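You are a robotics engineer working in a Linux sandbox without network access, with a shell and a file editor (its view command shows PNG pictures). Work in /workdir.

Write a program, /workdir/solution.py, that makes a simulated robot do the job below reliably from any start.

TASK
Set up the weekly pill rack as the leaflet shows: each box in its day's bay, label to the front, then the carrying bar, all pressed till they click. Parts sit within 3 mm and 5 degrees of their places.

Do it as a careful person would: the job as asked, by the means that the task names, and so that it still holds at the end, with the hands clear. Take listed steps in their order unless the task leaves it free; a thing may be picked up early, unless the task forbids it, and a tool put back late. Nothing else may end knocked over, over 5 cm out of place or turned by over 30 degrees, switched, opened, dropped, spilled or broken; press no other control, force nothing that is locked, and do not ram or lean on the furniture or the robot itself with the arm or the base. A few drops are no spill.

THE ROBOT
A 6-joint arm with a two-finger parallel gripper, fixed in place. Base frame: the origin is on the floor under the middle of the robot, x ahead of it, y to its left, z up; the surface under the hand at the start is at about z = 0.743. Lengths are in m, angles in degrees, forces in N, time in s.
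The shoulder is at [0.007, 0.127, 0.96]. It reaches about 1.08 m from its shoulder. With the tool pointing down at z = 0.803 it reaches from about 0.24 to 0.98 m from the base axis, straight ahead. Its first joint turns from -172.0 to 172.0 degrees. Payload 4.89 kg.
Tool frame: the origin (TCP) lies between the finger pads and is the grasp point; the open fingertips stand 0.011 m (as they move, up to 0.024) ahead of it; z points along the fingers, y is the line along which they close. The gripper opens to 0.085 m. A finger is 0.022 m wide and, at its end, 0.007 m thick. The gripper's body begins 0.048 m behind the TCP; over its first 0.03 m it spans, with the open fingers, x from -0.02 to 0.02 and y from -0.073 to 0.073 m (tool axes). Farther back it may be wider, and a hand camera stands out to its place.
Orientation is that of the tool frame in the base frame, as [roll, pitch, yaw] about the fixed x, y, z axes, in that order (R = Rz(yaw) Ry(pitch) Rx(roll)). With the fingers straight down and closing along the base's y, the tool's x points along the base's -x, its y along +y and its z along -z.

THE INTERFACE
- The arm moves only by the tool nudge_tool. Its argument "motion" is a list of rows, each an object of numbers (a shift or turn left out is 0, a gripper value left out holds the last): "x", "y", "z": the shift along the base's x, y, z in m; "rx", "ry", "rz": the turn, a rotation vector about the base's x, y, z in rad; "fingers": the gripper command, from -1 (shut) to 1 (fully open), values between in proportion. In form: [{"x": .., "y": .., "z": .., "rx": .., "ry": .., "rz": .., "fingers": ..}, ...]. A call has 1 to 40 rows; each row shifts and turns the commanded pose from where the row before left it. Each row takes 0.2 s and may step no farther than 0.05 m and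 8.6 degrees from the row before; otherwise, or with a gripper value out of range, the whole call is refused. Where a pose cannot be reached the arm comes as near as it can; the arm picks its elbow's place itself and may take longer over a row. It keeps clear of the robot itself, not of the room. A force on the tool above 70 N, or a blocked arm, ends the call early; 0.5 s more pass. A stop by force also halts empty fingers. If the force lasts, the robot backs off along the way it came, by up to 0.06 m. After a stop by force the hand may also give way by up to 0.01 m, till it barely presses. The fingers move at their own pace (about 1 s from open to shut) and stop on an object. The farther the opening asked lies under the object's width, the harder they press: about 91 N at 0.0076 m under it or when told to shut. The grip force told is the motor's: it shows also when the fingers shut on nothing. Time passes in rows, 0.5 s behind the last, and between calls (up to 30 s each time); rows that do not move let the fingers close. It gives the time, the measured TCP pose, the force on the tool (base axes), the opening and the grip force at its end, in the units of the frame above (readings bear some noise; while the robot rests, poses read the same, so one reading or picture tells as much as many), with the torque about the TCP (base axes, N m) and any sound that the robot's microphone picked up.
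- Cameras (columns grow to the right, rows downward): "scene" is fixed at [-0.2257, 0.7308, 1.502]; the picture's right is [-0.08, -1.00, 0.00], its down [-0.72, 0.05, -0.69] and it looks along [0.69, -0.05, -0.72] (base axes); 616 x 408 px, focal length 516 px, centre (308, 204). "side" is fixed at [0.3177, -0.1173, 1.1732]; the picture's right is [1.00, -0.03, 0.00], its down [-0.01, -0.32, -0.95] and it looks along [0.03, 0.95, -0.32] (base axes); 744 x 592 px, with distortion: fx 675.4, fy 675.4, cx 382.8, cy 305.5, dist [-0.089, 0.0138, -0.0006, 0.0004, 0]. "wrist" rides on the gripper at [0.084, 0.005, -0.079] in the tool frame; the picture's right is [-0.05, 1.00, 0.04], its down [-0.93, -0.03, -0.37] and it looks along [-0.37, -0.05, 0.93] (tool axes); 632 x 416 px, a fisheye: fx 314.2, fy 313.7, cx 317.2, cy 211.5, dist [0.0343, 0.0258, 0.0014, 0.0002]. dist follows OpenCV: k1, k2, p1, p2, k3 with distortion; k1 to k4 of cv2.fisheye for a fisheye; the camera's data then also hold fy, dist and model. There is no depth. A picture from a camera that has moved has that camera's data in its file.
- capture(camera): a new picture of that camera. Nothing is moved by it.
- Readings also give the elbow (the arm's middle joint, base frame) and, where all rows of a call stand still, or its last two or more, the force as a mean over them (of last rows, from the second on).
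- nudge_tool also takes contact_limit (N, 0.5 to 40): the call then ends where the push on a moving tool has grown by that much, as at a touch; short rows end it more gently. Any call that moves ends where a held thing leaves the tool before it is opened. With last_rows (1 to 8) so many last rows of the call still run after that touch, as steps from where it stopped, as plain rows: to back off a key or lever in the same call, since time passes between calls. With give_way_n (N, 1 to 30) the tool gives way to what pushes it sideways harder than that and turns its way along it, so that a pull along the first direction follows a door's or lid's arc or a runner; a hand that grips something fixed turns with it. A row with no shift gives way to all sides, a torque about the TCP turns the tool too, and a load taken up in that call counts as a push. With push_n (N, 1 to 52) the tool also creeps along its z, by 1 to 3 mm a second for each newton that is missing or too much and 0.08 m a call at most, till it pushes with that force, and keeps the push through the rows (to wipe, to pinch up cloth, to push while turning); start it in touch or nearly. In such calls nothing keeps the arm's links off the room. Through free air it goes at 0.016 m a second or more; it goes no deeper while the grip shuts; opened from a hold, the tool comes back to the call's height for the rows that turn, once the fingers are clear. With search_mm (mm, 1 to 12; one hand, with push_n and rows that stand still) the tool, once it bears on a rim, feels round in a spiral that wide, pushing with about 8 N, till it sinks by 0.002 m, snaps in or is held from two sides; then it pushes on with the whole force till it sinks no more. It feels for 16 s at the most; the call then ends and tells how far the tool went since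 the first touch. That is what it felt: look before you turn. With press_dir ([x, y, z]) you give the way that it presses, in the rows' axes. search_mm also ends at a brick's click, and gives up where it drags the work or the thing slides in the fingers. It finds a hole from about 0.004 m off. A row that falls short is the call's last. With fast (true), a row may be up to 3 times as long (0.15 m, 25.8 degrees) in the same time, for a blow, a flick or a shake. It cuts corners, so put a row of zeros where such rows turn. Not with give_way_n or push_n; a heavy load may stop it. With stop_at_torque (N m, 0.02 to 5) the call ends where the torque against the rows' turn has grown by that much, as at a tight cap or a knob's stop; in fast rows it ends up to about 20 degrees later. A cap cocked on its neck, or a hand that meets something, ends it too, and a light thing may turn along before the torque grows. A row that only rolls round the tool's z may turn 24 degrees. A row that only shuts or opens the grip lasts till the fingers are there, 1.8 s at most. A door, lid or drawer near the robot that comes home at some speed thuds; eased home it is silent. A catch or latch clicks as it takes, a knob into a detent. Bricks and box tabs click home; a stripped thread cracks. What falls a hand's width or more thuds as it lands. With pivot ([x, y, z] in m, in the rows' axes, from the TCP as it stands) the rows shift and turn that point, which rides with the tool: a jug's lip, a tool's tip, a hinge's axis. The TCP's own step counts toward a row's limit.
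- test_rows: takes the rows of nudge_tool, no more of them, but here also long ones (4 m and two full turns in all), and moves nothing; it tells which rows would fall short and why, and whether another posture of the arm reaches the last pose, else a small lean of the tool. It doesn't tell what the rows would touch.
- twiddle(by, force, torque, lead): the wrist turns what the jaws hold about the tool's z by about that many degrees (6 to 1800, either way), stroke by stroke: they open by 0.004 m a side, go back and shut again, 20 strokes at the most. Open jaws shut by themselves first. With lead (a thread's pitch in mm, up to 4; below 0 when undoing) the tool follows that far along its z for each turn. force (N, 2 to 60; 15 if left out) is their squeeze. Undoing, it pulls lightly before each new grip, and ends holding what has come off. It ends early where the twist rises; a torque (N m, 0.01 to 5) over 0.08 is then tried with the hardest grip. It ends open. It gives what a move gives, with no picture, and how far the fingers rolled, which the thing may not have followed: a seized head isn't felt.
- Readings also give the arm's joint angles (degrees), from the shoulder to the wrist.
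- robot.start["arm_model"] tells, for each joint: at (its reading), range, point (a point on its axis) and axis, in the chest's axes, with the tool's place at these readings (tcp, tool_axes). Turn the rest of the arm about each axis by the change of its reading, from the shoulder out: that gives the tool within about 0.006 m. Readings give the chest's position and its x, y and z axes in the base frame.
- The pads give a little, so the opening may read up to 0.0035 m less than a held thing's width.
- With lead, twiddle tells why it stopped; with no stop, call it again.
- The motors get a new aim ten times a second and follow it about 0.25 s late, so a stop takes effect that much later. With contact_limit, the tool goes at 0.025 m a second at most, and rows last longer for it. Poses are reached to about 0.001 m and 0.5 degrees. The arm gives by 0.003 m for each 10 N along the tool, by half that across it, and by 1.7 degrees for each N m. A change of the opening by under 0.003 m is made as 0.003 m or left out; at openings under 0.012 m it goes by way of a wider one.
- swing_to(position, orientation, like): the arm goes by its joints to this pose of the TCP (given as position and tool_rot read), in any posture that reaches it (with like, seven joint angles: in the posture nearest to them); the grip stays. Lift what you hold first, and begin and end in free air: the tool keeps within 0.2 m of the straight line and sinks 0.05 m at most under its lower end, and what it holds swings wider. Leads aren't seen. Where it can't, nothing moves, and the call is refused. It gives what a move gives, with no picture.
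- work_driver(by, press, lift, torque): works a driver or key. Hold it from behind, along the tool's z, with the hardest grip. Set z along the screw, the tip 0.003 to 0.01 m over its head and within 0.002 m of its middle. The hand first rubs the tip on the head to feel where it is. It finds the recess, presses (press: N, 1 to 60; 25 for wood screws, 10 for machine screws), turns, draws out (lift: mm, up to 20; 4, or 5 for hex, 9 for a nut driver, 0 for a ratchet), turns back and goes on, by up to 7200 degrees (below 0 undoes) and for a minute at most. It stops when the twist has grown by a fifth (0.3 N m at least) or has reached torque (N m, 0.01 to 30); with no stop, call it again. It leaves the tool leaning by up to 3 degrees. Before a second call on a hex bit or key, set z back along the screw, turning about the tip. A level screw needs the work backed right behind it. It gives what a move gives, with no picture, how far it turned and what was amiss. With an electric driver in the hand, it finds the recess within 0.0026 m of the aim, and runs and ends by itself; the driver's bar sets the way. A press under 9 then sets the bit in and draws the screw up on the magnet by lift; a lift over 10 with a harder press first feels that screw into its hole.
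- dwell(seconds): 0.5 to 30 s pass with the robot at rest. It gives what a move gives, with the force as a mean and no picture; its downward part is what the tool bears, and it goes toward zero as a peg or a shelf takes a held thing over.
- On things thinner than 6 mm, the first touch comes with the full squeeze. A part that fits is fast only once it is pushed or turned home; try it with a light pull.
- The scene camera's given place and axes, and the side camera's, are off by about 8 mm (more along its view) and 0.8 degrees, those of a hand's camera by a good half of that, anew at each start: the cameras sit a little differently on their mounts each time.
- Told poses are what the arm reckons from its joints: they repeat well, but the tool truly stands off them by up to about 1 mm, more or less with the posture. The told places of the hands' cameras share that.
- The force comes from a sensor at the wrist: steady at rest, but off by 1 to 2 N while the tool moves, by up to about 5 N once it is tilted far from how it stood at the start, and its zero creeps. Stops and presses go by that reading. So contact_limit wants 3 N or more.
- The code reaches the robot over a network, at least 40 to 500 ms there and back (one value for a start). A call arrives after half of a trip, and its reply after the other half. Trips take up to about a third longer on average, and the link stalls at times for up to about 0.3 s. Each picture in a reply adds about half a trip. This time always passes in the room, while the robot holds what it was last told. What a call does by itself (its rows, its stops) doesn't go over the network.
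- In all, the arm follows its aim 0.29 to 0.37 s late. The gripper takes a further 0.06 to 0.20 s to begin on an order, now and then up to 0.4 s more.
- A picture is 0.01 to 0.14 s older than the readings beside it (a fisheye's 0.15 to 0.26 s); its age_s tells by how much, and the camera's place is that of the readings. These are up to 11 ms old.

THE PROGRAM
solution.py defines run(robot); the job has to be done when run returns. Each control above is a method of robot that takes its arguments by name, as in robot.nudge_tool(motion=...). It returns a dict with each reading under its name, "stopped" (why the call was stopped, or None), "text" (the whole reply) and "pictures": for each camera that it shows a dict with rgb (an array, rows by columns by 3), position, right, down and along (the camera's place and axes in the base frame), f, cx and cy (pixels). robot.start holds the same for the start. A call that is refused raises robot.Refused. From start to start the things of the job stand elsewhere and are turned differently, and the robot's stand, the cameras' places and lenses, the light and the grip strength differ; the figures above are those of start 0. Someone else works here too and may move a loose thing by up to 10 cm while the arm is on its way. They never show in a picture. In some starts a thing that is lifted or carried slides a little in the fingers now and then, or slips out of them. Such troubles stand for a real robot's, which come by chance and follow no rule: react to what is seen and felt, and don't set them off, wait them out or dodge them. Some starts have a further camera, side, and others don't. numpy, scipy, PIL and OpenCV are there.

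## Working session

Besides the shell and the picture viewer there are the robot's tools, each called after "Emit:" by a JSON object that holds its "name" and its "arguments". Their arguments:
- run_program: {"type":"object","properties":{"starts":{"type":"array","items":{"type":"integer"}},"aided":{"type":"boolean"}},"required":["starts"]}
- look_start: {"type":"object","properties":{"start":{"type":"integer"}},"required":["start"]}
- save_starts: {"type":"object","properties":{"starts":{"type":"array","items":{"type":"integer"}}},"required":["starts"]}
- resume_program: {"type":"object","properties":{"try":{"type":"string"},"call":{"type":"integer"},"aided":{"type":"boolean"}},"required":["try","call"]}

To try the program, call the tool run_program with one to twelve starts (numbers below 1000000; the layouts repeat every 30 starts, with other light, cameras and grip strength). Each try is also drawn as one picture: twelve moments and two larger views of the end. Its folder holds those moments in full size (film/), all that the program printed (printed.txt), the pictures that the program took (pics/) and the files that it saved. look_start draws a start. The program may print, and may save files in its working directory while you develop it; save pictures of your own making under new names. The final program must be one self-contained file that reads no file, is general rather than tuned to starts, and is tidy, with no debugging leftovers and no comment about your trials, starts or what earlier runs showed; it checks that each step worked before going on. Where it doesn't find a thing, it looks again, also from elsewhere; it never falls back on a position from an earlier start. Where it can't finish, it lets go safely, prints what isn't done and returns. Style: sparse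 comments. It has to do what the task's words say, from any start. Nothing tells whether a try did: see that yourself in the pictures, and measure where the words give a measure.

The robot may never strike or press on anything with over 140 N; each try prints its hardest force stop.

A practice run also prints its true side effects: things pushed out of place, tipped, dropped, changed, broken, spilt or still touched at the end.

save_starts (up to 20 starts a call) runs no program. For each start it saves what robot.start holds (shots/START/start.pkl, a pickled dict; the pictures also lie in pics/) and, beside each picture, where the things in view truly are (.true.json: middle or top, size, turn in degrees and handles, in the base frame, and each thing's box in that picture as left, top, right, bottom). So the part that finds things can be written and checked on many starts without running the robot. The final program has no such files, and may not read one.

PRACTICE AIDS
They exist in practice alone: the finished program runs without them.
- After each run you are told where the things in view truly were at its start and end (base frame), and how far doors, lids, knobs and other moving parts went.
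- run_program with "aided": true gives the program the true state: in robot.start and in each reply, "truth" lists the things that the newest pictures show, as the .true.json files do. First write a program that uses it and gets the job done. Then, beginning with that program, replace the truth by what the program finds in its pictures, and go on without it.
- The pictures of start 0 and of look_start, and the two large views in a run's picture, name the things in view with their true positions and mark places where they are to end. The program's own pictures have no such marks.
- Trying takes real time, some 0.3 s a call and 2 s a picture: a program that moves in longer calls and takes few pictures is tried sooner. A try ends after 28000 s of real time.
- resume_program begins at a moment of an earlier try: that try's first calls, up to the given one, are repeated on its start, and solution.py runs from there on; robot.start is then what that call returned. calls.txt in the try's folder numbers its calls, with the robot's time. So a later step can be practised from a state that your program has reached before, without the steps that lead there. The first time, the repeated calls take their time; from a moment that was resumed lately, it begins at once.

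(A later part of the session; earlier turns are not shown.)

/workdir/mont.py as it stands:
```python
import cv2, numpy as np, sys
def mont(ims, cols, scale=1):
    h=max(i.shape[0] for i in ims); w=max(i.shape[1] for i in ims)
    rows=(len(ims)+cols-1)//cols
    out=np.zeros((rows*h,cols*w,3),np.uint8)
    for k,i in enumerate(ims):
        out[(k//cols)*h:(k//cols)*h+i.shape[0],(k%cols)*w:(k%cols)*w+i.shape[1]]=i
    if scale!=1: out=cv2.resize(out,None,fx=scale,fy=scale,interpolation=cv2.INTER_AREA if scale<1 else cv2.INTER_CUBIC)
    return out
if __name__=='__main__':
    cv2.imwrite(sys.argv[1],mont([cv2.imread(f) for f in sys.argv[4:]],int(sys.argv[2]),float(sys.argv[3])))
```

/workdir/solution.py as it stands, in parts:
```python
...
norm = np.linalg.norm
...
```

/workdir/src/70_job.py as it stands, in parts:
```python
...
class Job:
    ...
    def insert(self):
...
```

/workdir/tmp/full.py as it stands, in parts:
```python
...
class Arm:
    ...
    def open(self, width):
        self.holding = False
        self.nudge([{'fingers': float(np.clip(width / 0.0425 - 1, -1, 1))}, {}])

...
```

View /workdir/runs/025_start43053/film.png

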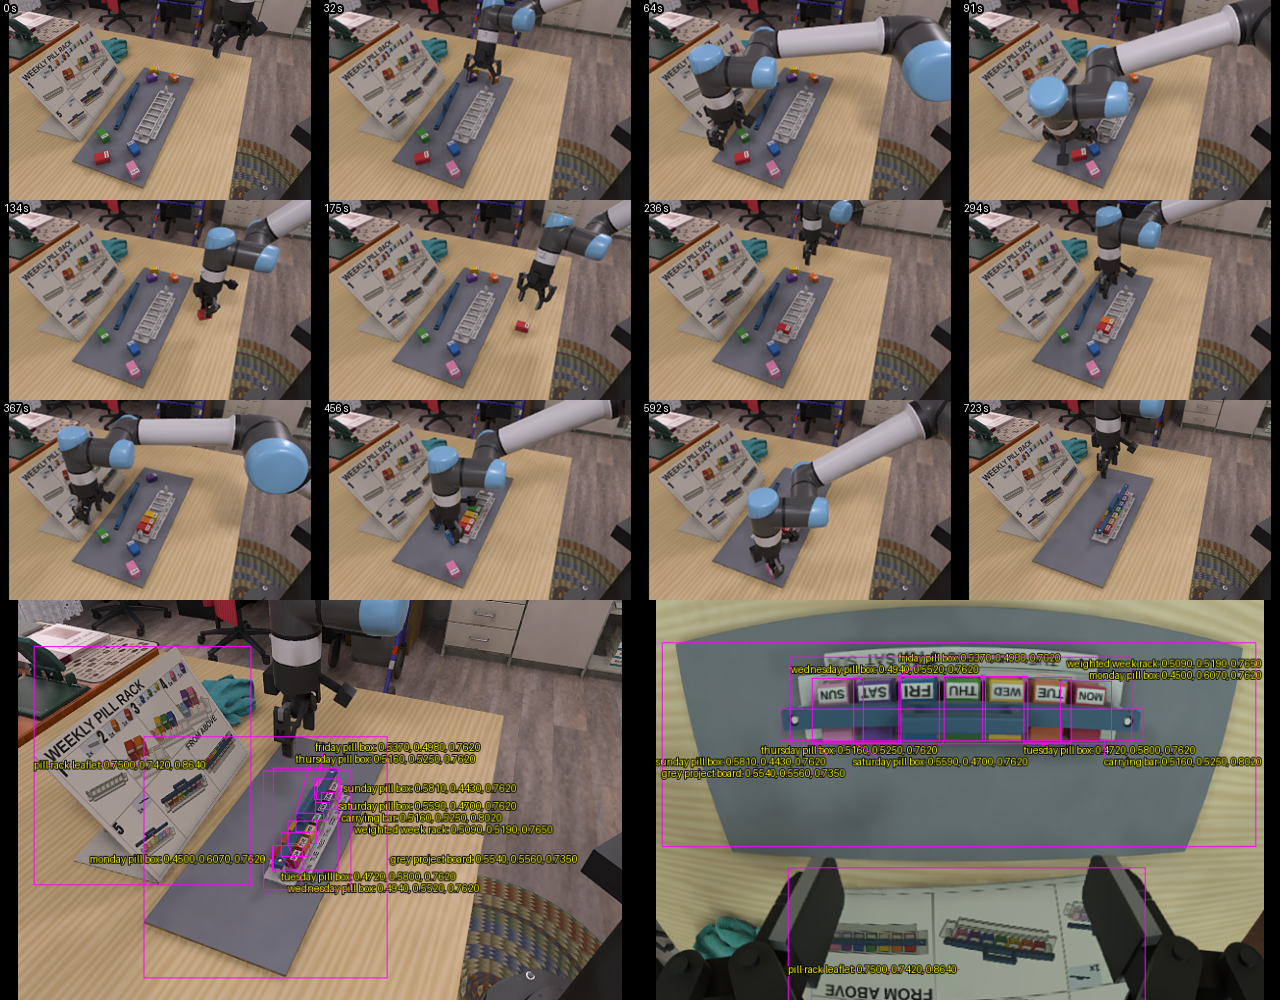

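```bash
cd /workdir && ls runs/025_start43053/pics | grep png | sed -n 12,22p | tr '\n' ' '; echo; ls runs/025_start40020/pics | grep png | sed 's/_wrist.png//' | tr '\n' ' '; echo; grep capture runs/025_start40020/calls.txt | awk '{printf "%s ",$1}'
```

```text
024_wrist.png 027_wrist.png 030_wrist.png 032_wrist.png 035_wrist.png 038_wrist.png 042_wrist.png 048_wrist.png 051_wrist.png 054_wrist.png 056_wrist.png 
000_scene.png 000_side.png 000 003 005 008 010 013 017 019 022 024 027 029 032 034 037 041 045 047 051 054 082 085 088 094 097 099 102 122 124 128 136 138 141 143 161 164 167 183 185 187 189 193 201 203 205 207 209 213 217 219 221 224 242 245 248 252 254 256 259 280 282 285 290 292 294 296 312 314 317 321 323 325 327 344 346 348 350 354 357 359 361 379 
2 4 6 8 10 13 15 17 19 21 23 25 27 29 32 35 37 40 42 64 66 69 74 76 78 80 97 99 102 109 111 113 115 131 133 136 149 151 153 155 158 165 167 169 171 173 176 180 182 184 186 203 205 208 212 214 216 218 238 240 243 247 249 251 253 268 270 273 276 278 280 282 298 300 302 304 307 310 312 314 331 
```

```bash
cd /workdir && cat > tmp/pp.py <<'E'
import sys,glob,cv2
sys.path.insert(0,'.')
from mont import mont
ims=[]
for run,calls in (('025_start43053',[29,32,39]),('025_start40020',[151,158,167])):
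    caps=[int(l.split()[0]) for l in open(f'runs/{run}/calls.txt') if 'capture' in l]
    pics=sorted(glob.glob(f'runs/{run}/pics/*wrist.png'))[1:]
    print(len(caps),len(pics))
    for c in calls:
        im=cv2.imread(pics[caps.index(c)]); cv2.putText(im,f'{run[9:]} {c}',(5,25),0,.8,(0,255,255),2); ims.append(im)
cv2.imwrite('tmp/a.png',mont(ims,3,.75))
E
python tmp/pp.py; sed -n 149,168p runs/025_start40020/calls.txt | tr '\n' ';'
```

```text
81 81
81 81
149 317.2 s capture;150 322.4 s nudge_tool;151 322.5 s capture;152 325.8 s nudge_tool;153 325.9 s capture;154 329.2 s nudge_tool;155 329.4 s capture;156 337.4 s nudge_tool;157 340.8 s nudge_tool;158 340.9 s capture;159 345.6 s nudge_tool;160 347.2 s nudge_tool;161 348.6 s nudge_tool;162 351.5 s nudge_tool;163 353.3 s nudge_tool;164 356.1 s nudge_tool;165 356.2 s capture;166 359.1 s nudge_tool;167 359.3 s capture;168 364.2 s nudge_tool;
```

View /workdir/tmp/a.png

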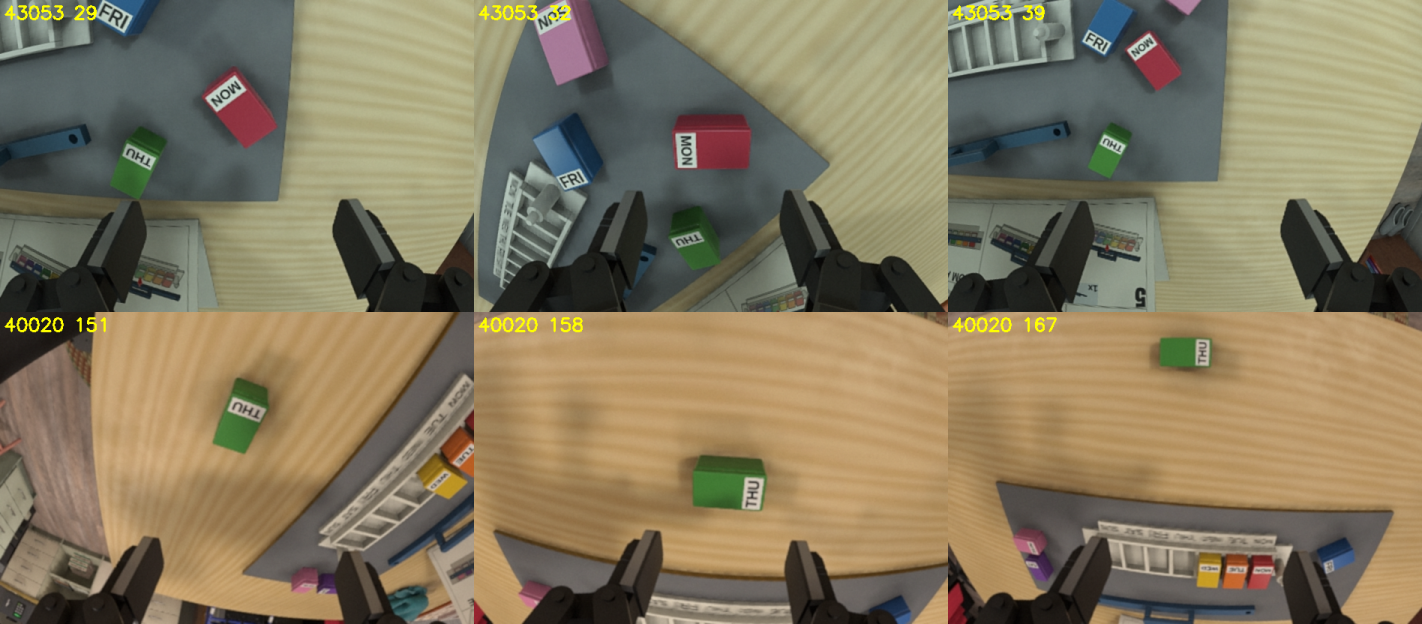

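Emit:
{"name": "run_program", "arguments": {"starts": [60012,61213,62414,63615,64816,66017,67218,68419,69620,70821,72022,73223]}}

```text
start 60012: the program ran to its end; ended at 542 s after 277 calls; force stops 0; side effects: none; picture: runs/026_start60012/film.png
truly, at the start (base frame, m): monday pill box middle [0.664, 0.562, 0.758], turned -77.0 degrees; tuesday pill box middle [0.681, 0.506, 0.758], turned -164.0 degrees; wednesday pill box middle [0.342, 0.814, 0.758], turned 171.0 degrees; thursday pill box middle [0.644, 0.42, 0.758], turned 142.0 degrees; friday pill box middle [0.19, 0.772, 0.758], turned -71.0 degrees; saturday pill box middle [0.287, 0.865, 0.758], turned 90.0 degrees; sunday pill box middle [0.274, 0.762, 0.758], turned -42.0 degrees; carrying bar middle [0.495, 0.692, 0.764], turned 144.0 degrees; weighted week rack middle [0.415, 0.605, 0.768], turned -39.0 degrees; grey project board middle [0.45, 0.649, 0.738], turned -39.0 degrees
truly, at the end (base frame, m): monday pill box middle [0.337, 0.681, 0.766], turned -39.0 degrees; tuesday pill box middle [0.365, 0.658, 0.766], turned -39.0 degrees; wednesday pill box middle [0.393, 0.636, 0.766], turned -39.0 degrees; thursday pill box middle [0.421, 0.613, 0.766], turned -39.0 degrees; friday pill box middle [0.449, 0.591, 0.766], turned -39.0 degrees; saturday pill box middle [0.477, 0.568, 0.766], turned -39.0 degrees; sunday pill box middle [0.505, 0.546, 0.766], turned -39.0 degrees; carrying bar middle [0.421, 0.613, 0.807], turned 141.0 degrees; weighted week rack middle [0.415, 0.606, 0.768], turned -39.0 degrees; grey project board middle [0.451, 0.65, 0.738], turned -39.0 degrees; pill rack leaflet middle [0.556, 0.937, 0.867], turned -31.0 degrees
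All seven boxes and the carrying bar have clicked home.

start 61213: the program ran to its end; ended at 547 s after 286 calls; force stops 0; side effects: none; picture: runs/026_start61213/film.png
truly, at the start (base frame, m): monday pill box middle [0.322, 0.65, 0.768], turned -33.0 degrees; tuesday pill box middle [0.415, 0.734, 0.768], turned -134.0 degrees; wednesday pill box middle [0.363, 0.768, 0.768], turned 170.0 degrees; thursday pill box middle [0.305, 0.707, 0.768], turned 106.0 degrees; friday pill box middle [0.623, 0.31, 0.768], turned 10.0 degrees; saturday pill box middle [0.682, 0.459, 0.768], turned -21.0 degrees; sunday pill box middle [0.734, 0.404, 0.768], turned 115.0 degrees; carrying bar middle [0.552, 0.592, 0.775], turned -49.0 degrees; weighted week rack middle [0.455, 0.504, 0.779], turned -46.0 degrees
truly, at the end (base frame, m): monday pill box middle [0.387, 0.588, 0.776], turned -46.0 degrees; tuesday pill box middle [0.412, 0.562, 0.776], turned -45.0 degrees; wednesday pill box middle [0.437, 0.536, 0.776], turned -46.0 degrees; thursday pill box middle [0.462, 0.51, 0.776], turned -46.0 degrees; friday pill box middle [0.487, 0.485, 0.776], turned -45.0 degrees; saturday pill box middle [0.513, 0.459, 0.776], turned -46.0 degrees; sunday pill box middle [0.538, 0.433, 0.776], turned -45.0 degrees; carrying bar middle [0.462, 0.51, 0.817], turned -46.0 degrees; weighted week rack middle [0.456, 0.504, 0.779], turned -46.0 degrees; grey project board middle [0.498, 0.545, 0.748], turned -46.0 degrees; pill rack leaflet middle [0.693, 0.756, 0.877], turned -35.0 degrees
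All seven boxes and the carrying bar have clicked home.

start 62414: the program ran to its end; ended at 623 s after 302 calls; force stops 0; side effects: none; picture: runs/026_start62414/film.png
truly, at the start (base frame, m): monday pill box middle [0.293, 0.789, 0.764], turned -148.0 degrees; tuesday pill box middle [0.357, 0.885, 0.764], turned 107.0 degrees; wednesday pill box middle [0.697, 0.463, 0.764], turned 94.0 degrees; thursday pill box middle [0.344, 0.756, 0.764], turned 130.0 degrees; friday pill box middle [0.416, 0.848, 0.764], turned 58.0 degrees; saturday pill box middle [0.756, 0.529, 0.764], turned 26.0 degrees; sunday pill box middle [0.701, 0.582, 0.764], turned -7.0 degrees; carrying bar middle [0.569, 0.74, 0.77], turned 134.0 degrees; weighted week rack middle [0.498, 0.638, 0.775], turned -42.0 degrees
truly, at the end (base frame, m): monday pill box middle [0.428, 0.715, 0.772], turned -42.0 degrees; tuesday pill box middle [0.454, 0.692, 0.772], turned -42.0 degrees; wednesday pill box middle [0.479, 0.669, 0.772], turned -42.0 degrees; thursday pill box middle [0.505, 0.645, 0.772], turned -43.0 degrees; friday pill box middle [0.53, 0.622, 0.772], turned -42.0 degrees; saturday pill box middle [0.556, 0.599, 0.772], turned -43.0 degrees; sunday pill box middle [0.581, 0.576, 0.772], turned -42.0 degrees; carrying bar middle [0.505, 0.645, 0.811], turned 138.0 degrees; weighted week rack middle [0.499, 0.639, 0.775], turned -42.0 degrees; grey project board middle [0.536, 0.68, 0.745], turned -42.0 degrees; pill rack leaflet middle [0.653, 0.949, 0.873], turned -51.0 degrees
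Tuesday box: it slipped out of the fingers
All seven boxes and the carrying bar have clicked home.

start 63615: the program ran to its end; ended at 623 s after 331 calls; force stops 0; side effects: none; picture: runs/026_start63615/film.png
truly, at the start (base frame, m): monday pill box middle [0.263, 0.885, 0.76], turned -81.0 degrees; tuesday pill box middle [0.231, 0.72, 0.76], turned 9.0 degrees; wednesday pill box middle [0.62, 0.584, 0.76], turned -143.0 degrees; thursday pill box middle [0.229, 0.787, 0.76], turned -31.0 degrees; friday pill box middle [0.311, 0.821, 0.76], turned -99.0 degrees; saturday pill box middle [0.562, 0.442, 0.76], turned 84.0 degrees; sunday pill box middle [0.676, 0.54, 0.76], turned -120.0 degrees; carrying bar middle [0.471, 0.705, 0.766], turned 142.0 degrees
truly, at the end (base frame, m): monday pill box middle [0.32, 0.696, 0.767], turned -40.0 degrees; tuesday pill box middle [0.347, 0.674, 0.767], turned -40.0 degrees; wednesday pill box middle [0.373, 0.652, 0.767], turned -40.0 degrees; thursday pill box middle [0.399, 0.629, 0.767], turned -40.0 degrees; friday pill box middle [0.426, 0.607, 0.767], turned -40.0 degrees; saturday pill box middle [0.452, 0.585, 0.767], turned -40.0 degrees; sunday pill box middle [0.479, 0.563, 0.767], turned -40.0 degrees; carrying bar middle [0.399, 0.629, 0.807], turned 140.0 degrees; weighted week rack middle [0.394, 0.623, 0.77], turned -40.0 degrees; grey project board middle [0.427, 0.661, 0.74], turned -40.0 degrees; pill rack leaflet middle [0.613, 0.902, 0.869], turned -41.0 degrees
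Monday box: the fingers did not get hold of it
All seven boxes and the carrying bar have clicked home.

start 64816: the program ran to its end; ended at 820 s after 380 calls; force stops 0; side effects: none; picture: runs/026_start64816/film.png
truly, at the start (base frame, m): monday pill box middle [0.346, 0.888, 0.754], turned -49.0 degrees; tuesday pill box middle [0.396, 0.827, 0.754], turned 2.0 degrees; wednesday pill box middle [0.683, 0.506, 0.754], turned 2.0 degrees; thursday pill box middle [0.728, 0.457, 0.754], turned 130.0 degrees; friday pill box middle [0.611, 0.421, 0.754], turned 24.0 degrees; saturday pill box middle [0.304, 0.747, 0.754], turned 131.0 degrees; sunday pill box middle [0.261, 0.798, 0.754], turned -16.0 degrees; carrying bar middle [0.549, 0.702, 0.76], turned 134.0 degrees
truly, at the end (base frame, m): monday pill box middle [0.397, 0.687, 0.762], turned -49.0 degrees; tuesday pill box middle [0.42, 0.661, 0.762], turned -49.0 degrees; wednesday pill box middle [0.442, 0.636, 0.762], turned -49.0 degrees; thursday pill box middle [0.465, 0.61, 0.762], turned -49.0 degrees; friday pill box middle [0.487, 0.584, 0.762], turned -49.0 degrees; saturday pill box middle [0.51, 0.558, 0.762], turned -49.0 degrees; sunday pill box middle [0.533, 0.533, 0.762], turned -49.0 degrees; carrying bar middle [0.465, 0.61, 0.801], turned 131.0 degrees; weighted week rack middle [0.458, 0.604, 0.765], turned -49.0 degrees; grey project board middle [0.498, 0.639, 0.735], turned -49.0 degrees; pill rack leaflet middle [0.662, 0.917, 0.864], turned -55.0 degrees
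Saturday box: it slipped out of the fingers
All seven boxes and the carrying bar have clicked home.

start 66017: the program ran to its end; ended at 539 s after 281 calls; force stops 0; side effects: none; picture: runs/026_start66017/film.png
truly, at the start (base frame, m): monday pill box middle [0.722, 0.359, 0.759], turned 76.0 degrees; tuesday pill box middle [0.668, 0.405, 0.759], turned -55.0 degrees; wednesday pill box middle [0.412, 0.736, 0.759], turned -37.0 degrees; thursday pill box middle [0.345, 0.631, 0.759], turned 159.0 degrees; friday pill box middle [0.463, 0.707, 0.759], turned -73.0 degrees; saturday pill box middle [0.325, 0.683, 0.759], turned 120.0 degrees; sunday pill box middle [0.661, 0.29, 0.759], turned -77.0 degrees; carrying bar middle [0.595, 0.58, 0.765], turned -39.0 degrees; weighted week rack middle [0.483, 0.481, 0.77], turned -50.0 degrees; grey project board middle [0.527, 0.517, 0.74], turned -50.0 degrees
truly, at the end (base frame, m): monday pill box middle [0.424, 0.567, 0.767], turned -50.0 degrees; tuesday pill box middle [0.446, 0.54, 0.767], turned -50.0 degrees; wednesday pill box middle [0.468, 0.514, 0.767], turned -50.0 degrees; thursday pill box middle [0.49, 0.487, 0.767], turned -50.0 degrees; friday pill box middle [0.512, 0.461, 0.767], turned -50.0 degrees; saturday pill box middle [0.535, 0.434, 0.767], turned -50.0 degrees; sunday pill box middle [0.557, 0.407, 0.767], turned -50.0 degrees; carrying bar middle [0.49, 0.487, 0.807], turned -50.0 degrees; weighted week rack middle [0.483, 0.482, 0.77], turned -50.0 degrees; grey project board middle [0.527, 0.518, 0.74], turned -50.0 degrees; pill rack leaflet middle [0.733, 0.758, 0.868], turned -35.0 degrees
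All seven boxes and the carrying bar have clicked home.

start 67218: the program ran to its end; ended at 746 s after 340 calls; force stops 0; side effects: none; picture: runs/026_start67218/film.png
truly, at the start (base frame, m): monday pill box middle [0.611, 0.569, 0.756], turned -117.0 degrees; tuesday pill box middle [0.225, 0.789, 0.756], turned -65.0 degrees; wednesday pill box middle [0.649, 0.526, 0.756], turned -35.0 degrees; thursday pill box middle [0.281, 0.759, 0.756], turned 148.0 degrees; friday pill box middle [0.32, 0.88, 0.756], turned -97.0 degrees; saturday pill box middle [0.383, 0.828, 0.756], turned 128.0 degrees; sunday pill box middle [0.573, 0.437, 0.756], turned 2.0 degrees; carrying bar middle [0.527, 0.703, 0.762], turned 153.0 degrees; weighted week rack middle [0.413, 0.621, 0.766], turned -44.0 degrees
truly, at the end (base frame, m): monday pill box middle [0.345, 0.701, 0.763], turned -44.0 degrees; tuesday pill box middle [0.37, 0.677, 0.763], turned -44.0 degrees; wednesday pill box middle [0.395, 0.653, 0.763], turned -44.0 degrees; thursday pill box middle [0.42, 0.629, 0.763], turned -44.0 degrees; friday pill box middle [0.444, 0.605, 0.763], turned -44.0 degrees; saturday pill box middle [0.469, 0.581, 0.763], turned -44.0 degrees; sunday pill box middle [0.494, 0.557, 0.763], turned -44.0 degrees; carrying bar middle [0.42, 0.629, 0.803], turned 136.0 degrees; weighted week rack middle [0.413, 0.623, 0.766], turned -44.0 degrees; grey project board middle [0.451, 0.661, 0.736], turned -44.0 degrees; pill rack leaflet middle [0.606, 0.916, 0.865], turned -36.0 degrees
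Wednesday box: the fingers did not get hold of it
All seven boxes and the carrying bar have clicked home.

start 68419: the program ran to its end; ended at 624 s after 285 calls; force stops 0; side effects: none; picture: runs/026_start68419/film.png
truly, at the start (base frame, m): monday pill box middle [0.556, 0.532, 0.76], turned -54.0 degrees; tuesday pill box middle [0.32, 0.804, 0.76], turned 110.0 degrees; wednesday pill box middle [0.631, 0.483, 0.76], turned 128.0 degrees; thursday pill box middle [0.551, 0.417, 0.76], turned -33.0 degrees; friday pill box middle [0.187, 0.761, 0.76], turned 101.0 degrees; saturday pill box middle [0.242, 0.848, 0.76], turned -84.0 degrees; sunday pill box middle [0.24, 0.724, 0.76], turned -43.0 degrees; carrying bar middle [0.479, 0.692, 0.767], turned 140.0 degrees
truly, at the end (base frame, m): monday pill box middle [0.306, 0.677, 0.768], turned -46.0 degrees; tuesday pill box middle [0.331, 0.651, 0.768], turned -46.0 degrees; wednesday pill box middle [0.356, 0.624, 0.768], turned -46.0 degrees; thursday pill box middle [0.381, 0.598, 0.768], turned -46.0 degrees; friday pill box middle [0.407, 0.571, 0.768], turned -46.0 degrees; saturday pill box middle [0.432, 0.545, 0.768], turned -46.0 degrees; sunday pill box middle [0.457, 0.518, 0.768], turned -46.0 degrees; carrying bar middle [0.381, 0.598, 0.81], turned 134.0 degrees; weighted week rack middle [0.375, 0.591, 0.771], turned -46.0 degrees; grey project board middle [0.415, 0.63, 0.74], turned -46.0 degrees; pill rack leaflet middle [0.576, 0.926, 0.868], turned -32.0 degrees
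All seven boxes and the carrying bar have clicked home.

start 69620: the program ran to its end; ended at 555 s after 297 calls; force stops 0; side effects: none; picture: runs/026_start69620/film.png
truly, at the start (base frame, m): monday pill box middle [0.27, 0.867, 0.769], turned -22.0 degrees; tuesday pill box middle [0.599, 0.585, 0.769], turned -47.0 degrees; wednesday pill box middle [0.264, 0.777, 0.769], turned -21.0 degrees; thursday pill box middle [0.58, 0.44, 0.769], turned -77.0 degrees; friday pill box middle [0.205, 0.807, 0.769], turned -52.0 degrees; saturday pill box middle [0.333, 0.841, 0.769], turned 128.0 degrees; sunday pill box middle [0.643, 0.54, 0.769], turned 1.0 degrees; carrying bar middle [0.479, 0.734, 0.775], turned 141.0 degrees; weighted week rack middle [0.389, 0.635, 0.78], turned -45.0 degrees; grey project board middle [0.425, 0.671, 0.749], turned -45.0 degrees
truly, at the end (base frame, m): monday pill box middle [0.321, 0.719, 0.777], turned -45.0 degrees; tuesday pill box middle [0.346, 0.694, 0.777], turned -45.0 degrees; wednesday pill box middle [0.371, 0.669, 0.777], turned -45.0 degrees; thursday pill box middle [0.397, 0.644, 0.777], turned -45.0 degrees; friday pill box middle [0.422, 0.619, 0.777], turned -45.0 degrees; saturday pill box middle [0.447, 0.594, 0.777], turned -45.0 degrees; sunday pill box middle [0.472, 0.569, 0.777], turned -45.0 degrees; carrying bar middle [0.397, 0.644, 0.818], turned 135.0 degrees; weighted week rack middle [0.39, 0.637, 0.78], turned -45.0 degrees; grey project board middle [0.425, 0.672, 0.749], turned -45.0 degrees; pill rack leaflet middle [0.586, 0.836, 0.878], turned -45.0 degrees
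All seven boxes and the carrying bar have clicked home.

start 70821: the program ran to its end; ended at 699 s after 310 calls; force stops 0; side effects: none; picture: runs/026_start70821/film.png
truly, at the start (base frame, m): monday pill box middle [0.392, 0.851, 0.757], turned -121.0 degrees; tuesday pill box middle [0.656, 0.463, 0.757], turned 132.0 degrees; wednesday pill box middle [0.3, 0.772, 0.757], turned -84.0 degrees; thursday pill box middle [0.716, 0.548, 0.757], turned 67.0 degrees; friday pill box middle [0.351, 0.92, 0.757], turned -159.0 degrees; saturday pill box middle [0.281, 0.836, 0.757], turned 73.0 degrees; sunday pill box middle [0.662, 0.569, 0.757], turned -34.0 degrees; carrying bar middle [0.555, 0.725, 0.763], turned 135.0 degrees
truly, at the end (base frame, m): monday pill box middle [0.393, 0.727, 0.765], turned -45.0 degrees; tuesday pill box middle [0.418, 0.703, 0.765], turned -45.0 degrees; wednesday pill box middle [0.442, 0.679, 0.765], turned -44.0 degrees; thursday pill box middle [0.467, 0.655, 0.765], turned -44.0 degrees; friday pill box middle [0.491, 0.631, 0.765], turned -44.0 degrees; saturday pill box middle [0.516, 0.607, 0.765], turned -45.0 degrees; sunday pill box middle [0.54, 0.583, 0.765], turned -44.0 degrees; carrying bar middle [0.467, 0.655, 0.804], turned 135.0 degrees; weighted week rack middle [0.461, 0.649, 0.768], turned -45.0 degrees; grey project board middle [0.498, 0.686, 0.738], turned -44.0 degrees; pill rack leaflet middle [0.688, 0.892, 0.867], turned -40.0 degrees
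All seven boxes and the carrying bar have clicked home.

start 72022: the program ran to its end; ended at 796 s after 353 calls; force stops 0; side effects: none; picture: runs/026_start72022/film.png
truly, at the start (base frame, m): monday pill box middle [0.788, 0.47, 0.756], turned -18.0 degrees; tuesday pill box middle [0.729, 0.495, 0.756], turned 119.0 degrees; wednesday pill box middle [0.35, 0.761, 0.756], turned 130.0 degrees; thursday pill box middle [0.399, 0.714, 0.756], turned -21.0 degrees; friday pill box middle [0.473, 0.785, 0.756], turned 88.0 degrees; saturday pill box middle [0.706, 0.376, 0.756], turned 178.0 degrees; sunday pill box middle [0.426, 0.839, 0.756], turned 100.0 degrees; carrying bar middle [0.643, 0.66, 0.762], turned 141.0 degrees
truly, at the end (base frame, m): monday pill box middle [0.47, 0.661, 0.764], turned -46.0 degrees; tuesday pill box middle [0.496, 0.635, 0.764], turned -46.0 degrees; wednesday pill box middle [0.521, 0.608, 0.764], turned -46.0 degrees; thursday pill box middle [0.547, 0.582, 0.764], turned -46.0 degrees; friday pill box middle [0.572, 0.555, 0.764], turned -46.0 degrees; saturday pill box middle [0.598, 0.528, 0.764], turned -46.0 degrees; sunday pill box middle [0.623, 0.502, 0.764], turned -46.0 degrees; carrying bar middle [0.547, 0.582, 0.806], turned 134.0 degrees; weighted week rack middle [0.54, 0.575, 0.767], turned -46.0 degrees; grey project board middle [0.578, 0.611, 0.735], turned -46.0 degrees; pill rack leaflet middle [0.685, 0.871, 0.864], turned -51.0 degrees
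All seven boxes and the carrying bar have clicked home.

start 73223: the program ran to its end; ended at 578 s after 286 calls; force stops 0; side effects: none; picture: runs/026_start73223/film.png
truly, at the start (base frame, m): monday pill box middle [0.124, 0.779, 0.772], turned -50.0 degrees; tuesday pill box middle [0.152, 0.746, 0.772], turned -52.0 degrees; wednesday pill box middle [0.586, 0.533, 0.772], turned -46.0 degrees; thursday pill box middle [0.198, 0.807, 0.772], turned -25.0 degrees; friday pill box middle [0.537, 0.569, 0.772], turned -78.0 degrees; saturday pill box middle [0.49, 0.465, 0.772], turned 74.0 degrees; sunday pill box middle [0.19, 0.879, 0.772], turned -135.0 degrees; carrying bar middle [0.397, 0.723, 0.778], turned 134.0 degrees
truly, at the end (base frame, m): monday pill box middle [0.239, 0.688, 0.78], turned -40.0 degrees; tuesday pill box middle [0.266, 0.665, 0.78], turned -41.0 degrees; wednesday pill box middle [0.293, 0.641, 0.78], turned -41.0 degrees; thursday pill box middle [0.321, 0.617, 0.78], turned -41.0 degrees; friday pill box middle [0.348, 0.594, 0.78], turned -41.0 degrees; saturday pill box middle [0.375, 0.57, 0.78], turned -41.0 degrees; sunday pill box middle [0.402, 0.546, 0.78], turned -41.0 degrees; carrying bar middle [0.321, 0.617, 0.821], turned 139.0 degrees; weighted week rack middle [0.314, 0.61, 0.782], turned -41.0 degrees; grey project board middle [0.351, 0.652, 0.751], turned -41.0 degrees; pill rack leaflet middle [0.482, 0.862, 0.88], turned -42.0 degrees
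Thursday box: the hand met something on its way down
All seven boxes and the carrying bar have clicked home.
```

Emit:
{"name": "run_program", "arguments": {"starts": [81024,82225,83426,84627,85828,87029]}}

```text
start 81024: the program ran to its end; ended at 546 s after 282 calls; force stops 0; side effects: none; picture: runs/027_start81024/film.png
truly, at the start (base frame, m): monday pill box middle [0.654, 0.344, 0.768], turned 74.0 degrees; tuesday pill box middle [0.748, 0.424, 0.768], turned -20.0 degrees; wednesday pill box middle [0.663, 0.457, 0.768], turned 123.0 degrees; thursday pill box middle [0.373, 0.737, 0.768], turned 117.0 degrees; friday pill box middle [0.322, 0.668, 0.768], turned 1.0 degrees; saturday pill box middle [0.266, 0.693, 0.768], turned -177.0 degrees; sunday pill box middle [0.323, 0.779, 0.768], turned 127.0 degrees; carrying bar middle [0.551, 0.615, 0.774], turned 137.0 degrees
truly, at the end (base frame, m): monday pill box middle [0.389, 0.604, 0.776], turned -43.0 degrees; tuesday pill box middle [0.416, 0.579, 0.776], turned -43.0 degrees; wednesday pill box middle [0.443, 0.554, 0.776], turned -43.0 degrees; thursday pill box middle [0.47, 0.529, 0.776], turned -43.0 degrees; friday pill box middle [0.497, 0.504, 0.776], turned -43.0 degrees; saturday pill box middle [0.523, 0.478, 0.776], turned -43.0 degrees; sunday pill box middle [0.55, 0.453, 0.776], turned -43.0 degrees; carrying bar middle [0.47, 0.529, 0.818], turned 137.0 degrees; weighted week rack middle [0.463, 0.522, 0.779], turned -43.0 degrees; grey project board middle [0.5, 0.561, 0.747], turned -43.0 degrees; pill rack leaflet middle [0.643, 0.807, 0.876], turned -39.0 degrees
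All seven boxes and the carrying bar have clicked home.

start 82225: the program ran to its end; ended at 530 s after 273 calls; force stops 0; side effects: none; picture: runs/027_start82225/film.png
truly, at the start (base frame, m): monday pill box middle [0.676, 0.541, 0.762], turned -37.0 degrees; tuesday pill box middle [0.737, 0.511, 0.762], turned 170.0 degrees; wednesday pill box middle [0.655, 0.419, 0.762], turned -175.0 degrees; thursday pill box middle [0.342, 0.821, 0.762], turned 32.0 degrees; friday pill box middle [0.249, 0.735, 0.762], turned -41.0 degrees; saturday pill box middle [0.327, 0.719, 0.762], turned 81.0 degrees; sunday pill box middle [0.392, 0.783, 0.762], turned 160.0 degrees; carrying bar middle [0.528, 0.682, 0.768], turned 136.0 degrees; weighted week rack middle [0.458, 0.578, 0.772], turned -38.0 degrees
truly, at the end (base frame, m): monday pill box middle [0.382, 0.649, 0.769], turned -38.0 degrees; tuesday pill box middle [0.409, 0.628, 0.769], turned -38.0 degrees; wednesday pill box middle [0.436, 0.607, 0.769], turned -38.0 degrees; thursday pill box middle [0.463, 0.585, 0.769], turned -38.0 degrees; friday pill box middle [0.491, 0.564, 0.769], turned -38.0 degrees; saturday pill box middle [0.518, 0.543, 0.769], turned -38.0 degrees; sunday pill box middle [0.545, 0.521, 0.769], turned -38.0 degrees; carrying bar middle [0.463, 0.585, 0.809], turned 142.0 degrees; weighted week rack middle [0.458, 0.578, 0.772], turned -38.0 degrees; grey project board middle [0.492, 0.621, 0.742], turned -38.0 degrees; pill rack leaflet middle [0.64, 0.892, 0.871], turned -35.0 degrees
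All seven boxes and the carrying bar have clicked home.

start 83426: the program ran to its end; ended at 812 s after 353 calls; force stops 0; side effects: none; picture: runs/027_start83426/film.png
truly, at the start (base frame, m): monday pill box middle [0.185, 0.809, 0.763], turned -128.0 degrees; tuesday pill box middle [0.238, 0.768, 0.763], turned -71.0 degrees; wednesday pill box middle [0.594, 0.46, 0.763], turned -88.0 degrees; thursday pill box middle [0.314, 0.852, 0.763], turned 21.0 degrees; friday pill box middle [0.282, 0.908, 0.763], turned -167.0 degrees; saturday pill box middle [0.698, 0.508, 0.763], turned 148.0 degrees; sunday pill box middle [0.623, 0.552, 0.763], turned 123.0 degrees; carrying bar middle [0.508, 0.726, 0.769], turned 143.0 degrees; weighted week rack middle [0.412, 0.636, 0.773], turned -43.0 degrees; grey project board middle [0.447, 0.674, 0.743], turned -43.0 degrees
truly, at the end (base frame, m): monday pill box middle [0.342, 0.714, 0.77], turned -43.0 degrees; tuesday pill box middle [0.367, 0.69, 0.77], turned -43.0 degrees; wednesday pill box middle [0.393, 0.667, 0.77], turned -43.0 degrees; thursday pill box middle [0.418, 0.644, 0.77], turned -43.0 degrees; friday pill box middle [0.443, 0.62, 0.77], turned -43.0 degrees; saturday pill box middle [0.468, 0.597, 0.77], turned -43.0 degrees; sunday pill box middle [0.494, 0.573, 0.77], turned -43.0 degrees; carrying bar middle [0.418, 0.644, 0.81], turned 137.0 degrees; weighted week rack middle [0.412, 0.637, 0.773], turned -43.0 degrees; grey project board middle [0.447, 0.674, 0.743], turned -43.0 degrees; pill rack leaflet middle [0.592, 0.972, 0.872], turned -61.0 degrees
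Tuesday box: the fingers did not get hold of it
All seven boxes and the carrying bar have clicked home.

start 84627: the program ran to its end; ended at 618 s after 317 calls; force stops 0; side effects: none; picture: runs/027_start84627/film.png
truly, at the start (base frame, m): monday pill box middle [0.752, 0.508, 0.764], turned -28.0 degrees; tuesday pill box middle [0.647, 0.429, 0.764], turned 64.0 degrees; wednesday pill box middle [0.683, 0.522, 0.764], turned 119.0 degrees; thursday pill box middle [0.383, 0.825, 0.764], turned -58.0 degrees; friday pill box middle [0.268, 0.762, 0.764], turned -55.0 degrees; saturday pill box middle [0.334, 0.738, 0.764], turned -14.0 degrees; sunday pill box middle [0.33, 0.862, 0.764], turned -53.0 degrees; carrying bar middle [0.579, 0.681, 0.77], turned -27.0 degrees; weighted week rack middle [0.468, 0.591, 0.774], turned -44.0 degrees
truly, at the end (base frame, m): monday pill box middle [0.399, 0.671, 0.771], turned -44.0 degrees; tuesday pill box middle [0.424, 0.646, 0.771], turned -44.0 degrees; wednesday pill box middle [0.449, 0.622, 0.771], turned -44.0 degrees; thursday pill box middle [0.475, 0.598, 0.771], turned -44.0 degrees; friday pill box middle [0.5, 0.573, 0.771], turned -44.0 degrees; saturday pill box middle [0.525, 0.549, 0.771], turned -44.0 degrees; sunday pill box middle [0.55, 0.525, 0.771], turned -44.0 degrees; carrying bar middle [0.475, 0.598, 0.812], turned -44.0 degrees; weighted week rack middle [0.468, 0.591, 0.774], turned -44.0 degrees; grey project board middle [0.509, 0.633, 0.744], turned -44.0 degrees; pill rack leaflet middle [0.7, 0.877, 0.872], turned -33.0 degrees
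Tuesday box: it slipped out of the fingers
All seven boxes and the carrying bar have clicked home.

start 85828: the program ran to its end; ended at 559 s after 290 calls; force stops 0; side effects: none; picture: runs/027_start85828/film.png
truly, at the start (base frame, m): monday pill box middle [0.258, 0.792, 0.758], turned 133.0 degrees; tuesday pill box middle [0.204, 0.837, 0.758], turned -86.0 degrees; wednesday pill box middle [0.271, 0.896, 0.758], turned 105.0 degrees; thursday pill box middle [0.352, 0.879, 0.758], turned 20.0 degrees; friday pill box middle [0.656, 0.614, 0.758], turned 138.0 degrees; saturday pill box middle [0.689, 0.558, 0.758], turned -70.0 degrees; sunday pill box middle [0.654, 0.478, 0.758], turned -100.0 degrees; carrying bar middle [0.515, 0.758, 0.765], turned 141.0 degrees
truly, at the end (base frame, m): monday pill box middle [0.359, 0.741, 0.766], turned -39.0 degrees; tuesday pill box middle [0.388, 0.718, 0.766], turned -39.0 degrees; wednesday pill box middle [0.417, 0.695, 0.766], turned -38.0 degrees; thursday pill box middle [0.445, 0.672, 0.766], turned -39.0 degrees; friday pill box middle [0.474, 0.649, 0.766], turned -39.0 degrees; saturday pill box middle [0.503, 0.626, 0.766], turned -39.0 degrees; sunday pill box middle [0.531, 0.603, 0.766], turned -39.0 degrees; carrying bar middle [0.445, 0.672, 0.809], turned 141.0 degrees; weighted week rack middle [0.44, 0.665, 0.769], turned -39.0 degrees; grey project board middle [0.471, 0.704, 0.738], turned -39.0 degrees; pill rack leaflet middle [0.604, 0.923, 0.867], turned -34.0 degrees
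Tuesday box: it is no longer where it was seen
All seven boxes and the carrying bar have clicked home.

start 87029: the program ran to its end; ended at 612 s after 302 calls; force stops 0; side effects: none; picture: runs/027_start87029/film.png
truly, at the start (base frame, m): monday pill box middle [0.251, 0.714, 0.753], turned 124.0 degrees; tuesday pill box middle [0.356, 0.778, 0.753], turned -141.0 degrees; wednesday pill box middle [0.658, 0.538, 0.753], turned 126.0 degrees; thursday pill box middle [0.605, 0.386, 0.753], turned -55.0 degrees; friday pill box middle [0.287, 0.85, 0.753], turned -10.0 degrees; saturday pill box middle [0.666, 0.477, 0.753], turned 74.0 degrees; sunday pill box middle [0.226, 0.774, 0.753], turned 95.0 degrees; carrying bar middle [0.494, 0.706, 0.76], turned 130.0 degrees
truly, at the end (base frame, m): monday pill box middle [0.347, 0.662, 0.761], turned -41.0 degrees; tuesday pill box middle [0.373, 0.639, 0.761], turned -41.0 degrees; wednesday pill box middle [0.399, 0.617, 0.761], turned -42.0 degrees; thursday pill box middle [0.425, 0.594, 0.761], turned -42.0 degrees; friday pill box middle [0.451, 0.571, 0.761], turned -42.0 degrees; saturday pill box middle [0.477, 0.548, 0.761], turned -41.0 degrees; sunday pill box middle [0.503, 0.525, 0.761], turned -42.0 degrees; carrying bar middle [0.425, 0.594, 0.801], turned 139.0 degrees; weighted week rack middle [0.419, 0.587, 0.764], turned -41.0 degrees; grey project board middle [0.455, 0.628, 0.734], turned -41.0 degrees; pill rack leaflet middle [0.646, 0.829, 0.863], turned -32.0 degrees
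All seven boxes and the carrying bar have clicked home.
```

```bash
cd /workdir && md5sum solution.py runs/02[567]_*/solution.py | awk '{print $1}' | sort | uniq -c; grep -n 'open(.*[\"'"'"']\|pickle\|truth\|imwrite\|note(' solution.py | head; cat runs/02[567]_*/printed.txt | sed 's/^[A-Za-z]* box: //' | sort | uniq -c; grep -l slipped runs/02[567]_*/printed.txt | wc -l
cat > tmp/ends2.py <<'E'
import numpy as np
D={60012:([337,681,365,658,393,636,421,613,449,591,477,568,505,546,421,613],[415,606],[766,807,768]),
61213:([387,588,412,562,437,536,462,510,487,485,513,459,538,433,462,510],[456,504],[776,817,779]),
62414:([428,715,454,692,479,669,505,645,530,622,556,599,581,576,505,645],[499,639],[772,811,775]),
63615:([320,696,347,674,373,652,399,629,426,607,452,585,479,563,399,629],[394,623],[767,807,770]),
64816:([397,687,420,661,442,636,465,610,487,584,510,558,533,533,465,610],[458,604],[762,801,765]),
66017:([424,567,446,540,468,514,490,487,512,461,535,434,557,407,490,487],[483,482],[767,807,770]),
67218:([345,701,370,677,395,653,420,629,444,605,469,581,494,557,420,629],[413,623],[763,803,766]),
68419:([306,677,331,651,356,624,381,598,407,571,432,545,457,518,381,598],[375,591],[768,810,771]),
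69620:([321,719,346,694,371,669,397,644,422,619,447,594,472,569,397,644],[390,637],[777,818,780]),
70821:([393,727,418,703,442,679,467,655,491,631,516,607,540,583,467,655],[461,649],[765,804,768]),
72022:([470,661,496,635,521,608,547,582,572,555,598,528,623,502,547,582],[540,575],[764,806,767]),
73223:([239,688,266,665,293,641,321,617,348,594,375,570,402,546,321,617],[314,610],[780,821,782]),
81024:([389,604,416,579,443,554,470,529,497,504,523,478,550,453,470,529],[463,522],[776,818,779]),
82225:([382,649,409,628,436,607,463,585,491,564,518,543,545,521,463,585],[458,578],[769,809,772]),
83426:([342,714,367,690,393,667,418,644,443,620,468,597,494,573,418,644],[412,637],[770,810,773]),
84627:([399,671,424,646,449,622,475,598,500,573,525,549,550,525,475,598],[468,591],[771,812,774]),
85828:([359,741,388,718,417,695,445,672,474,649,503,626,531,603,445,672],[440,665],[766,809,769]),
87029:([347,662,373,639,399,617,425,594,451,571,477,548,503,525,425,594],[419,587],[761,801,764])}
for k,(p,r,z) in D.items():
    p=np.array(p,float).reshape(8,2); u=(p[6]-p[0])/6; s=np.linalg.norm(u)/35; n=np.array([-u[1],u[0]])/np.linalg.norm(u)
    want=r+n*9.1*s+np.outer([-3,-2,-1,0,1,2,3,0],u)
    print(k,'max xy off %.1f mm'%np.linalg.norm(p-want,axis=1).max(),'box z %.1f bar z %.1f'%((z[0]-z[2])/s,(z[1]-z[2])/s))
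E
python tmp/ends2.py
```

```text
     31 ca0693f08e42c45c34a71944eb64c125
     30 All seven boxes and the carrying bar have clicked home.
      1 it is no longer where it was seen
      7 it slipped out of the fingers
      4 the fingers did not get hold of it
      2 the hand met something on its way down
5
60012 max xy off 0.3 mm box z -1.9 bar z 38.0
61213 max xy off 0.9 mm box z -2.9 bar z 36.9
62414 max xy off 0.7 mm box z -3.0 bar z 36.6
63615 max xy off 1.2 mm box z -3.0 bar z 37.5
64816 max xy off 0.7 mm box z -3.1 bar z 36.8
66017 max xy off 1.2 mm box z -3.0 bar z 37.3
67218 max xy off 0.9 mm box z -3.0 bar z 37.5
68419 max xy off 1.0 mm box z -2.9 bar z 37.4
69620 max xy off 0.7 mm box z -3.0 bar z 37.5
70821 max xy off 0.8 mm box z -3.1 bar z 36.7
72022 max xy off 0.6 mm box z -2.9 bar z 37.1
73223 max xy off 0.9 mm box z -1.9 bar z 37.9
81024 max xy off 0.7 mm box z -2.9 bar z 37.1
82225 max xy off 0.7 mm box z -3.0 bar z 37.5
83426 max xy off 0.9 mm box z -3.0 bar z 37.5
84627 max xy off 0.8 mm box z -3.0 bar z 38.0
85828 max xy off 1.1 mm box z -2.9 bar z 38.1
87029 max xy off 0.4 mm box z -3.0 bar z 37.4
```

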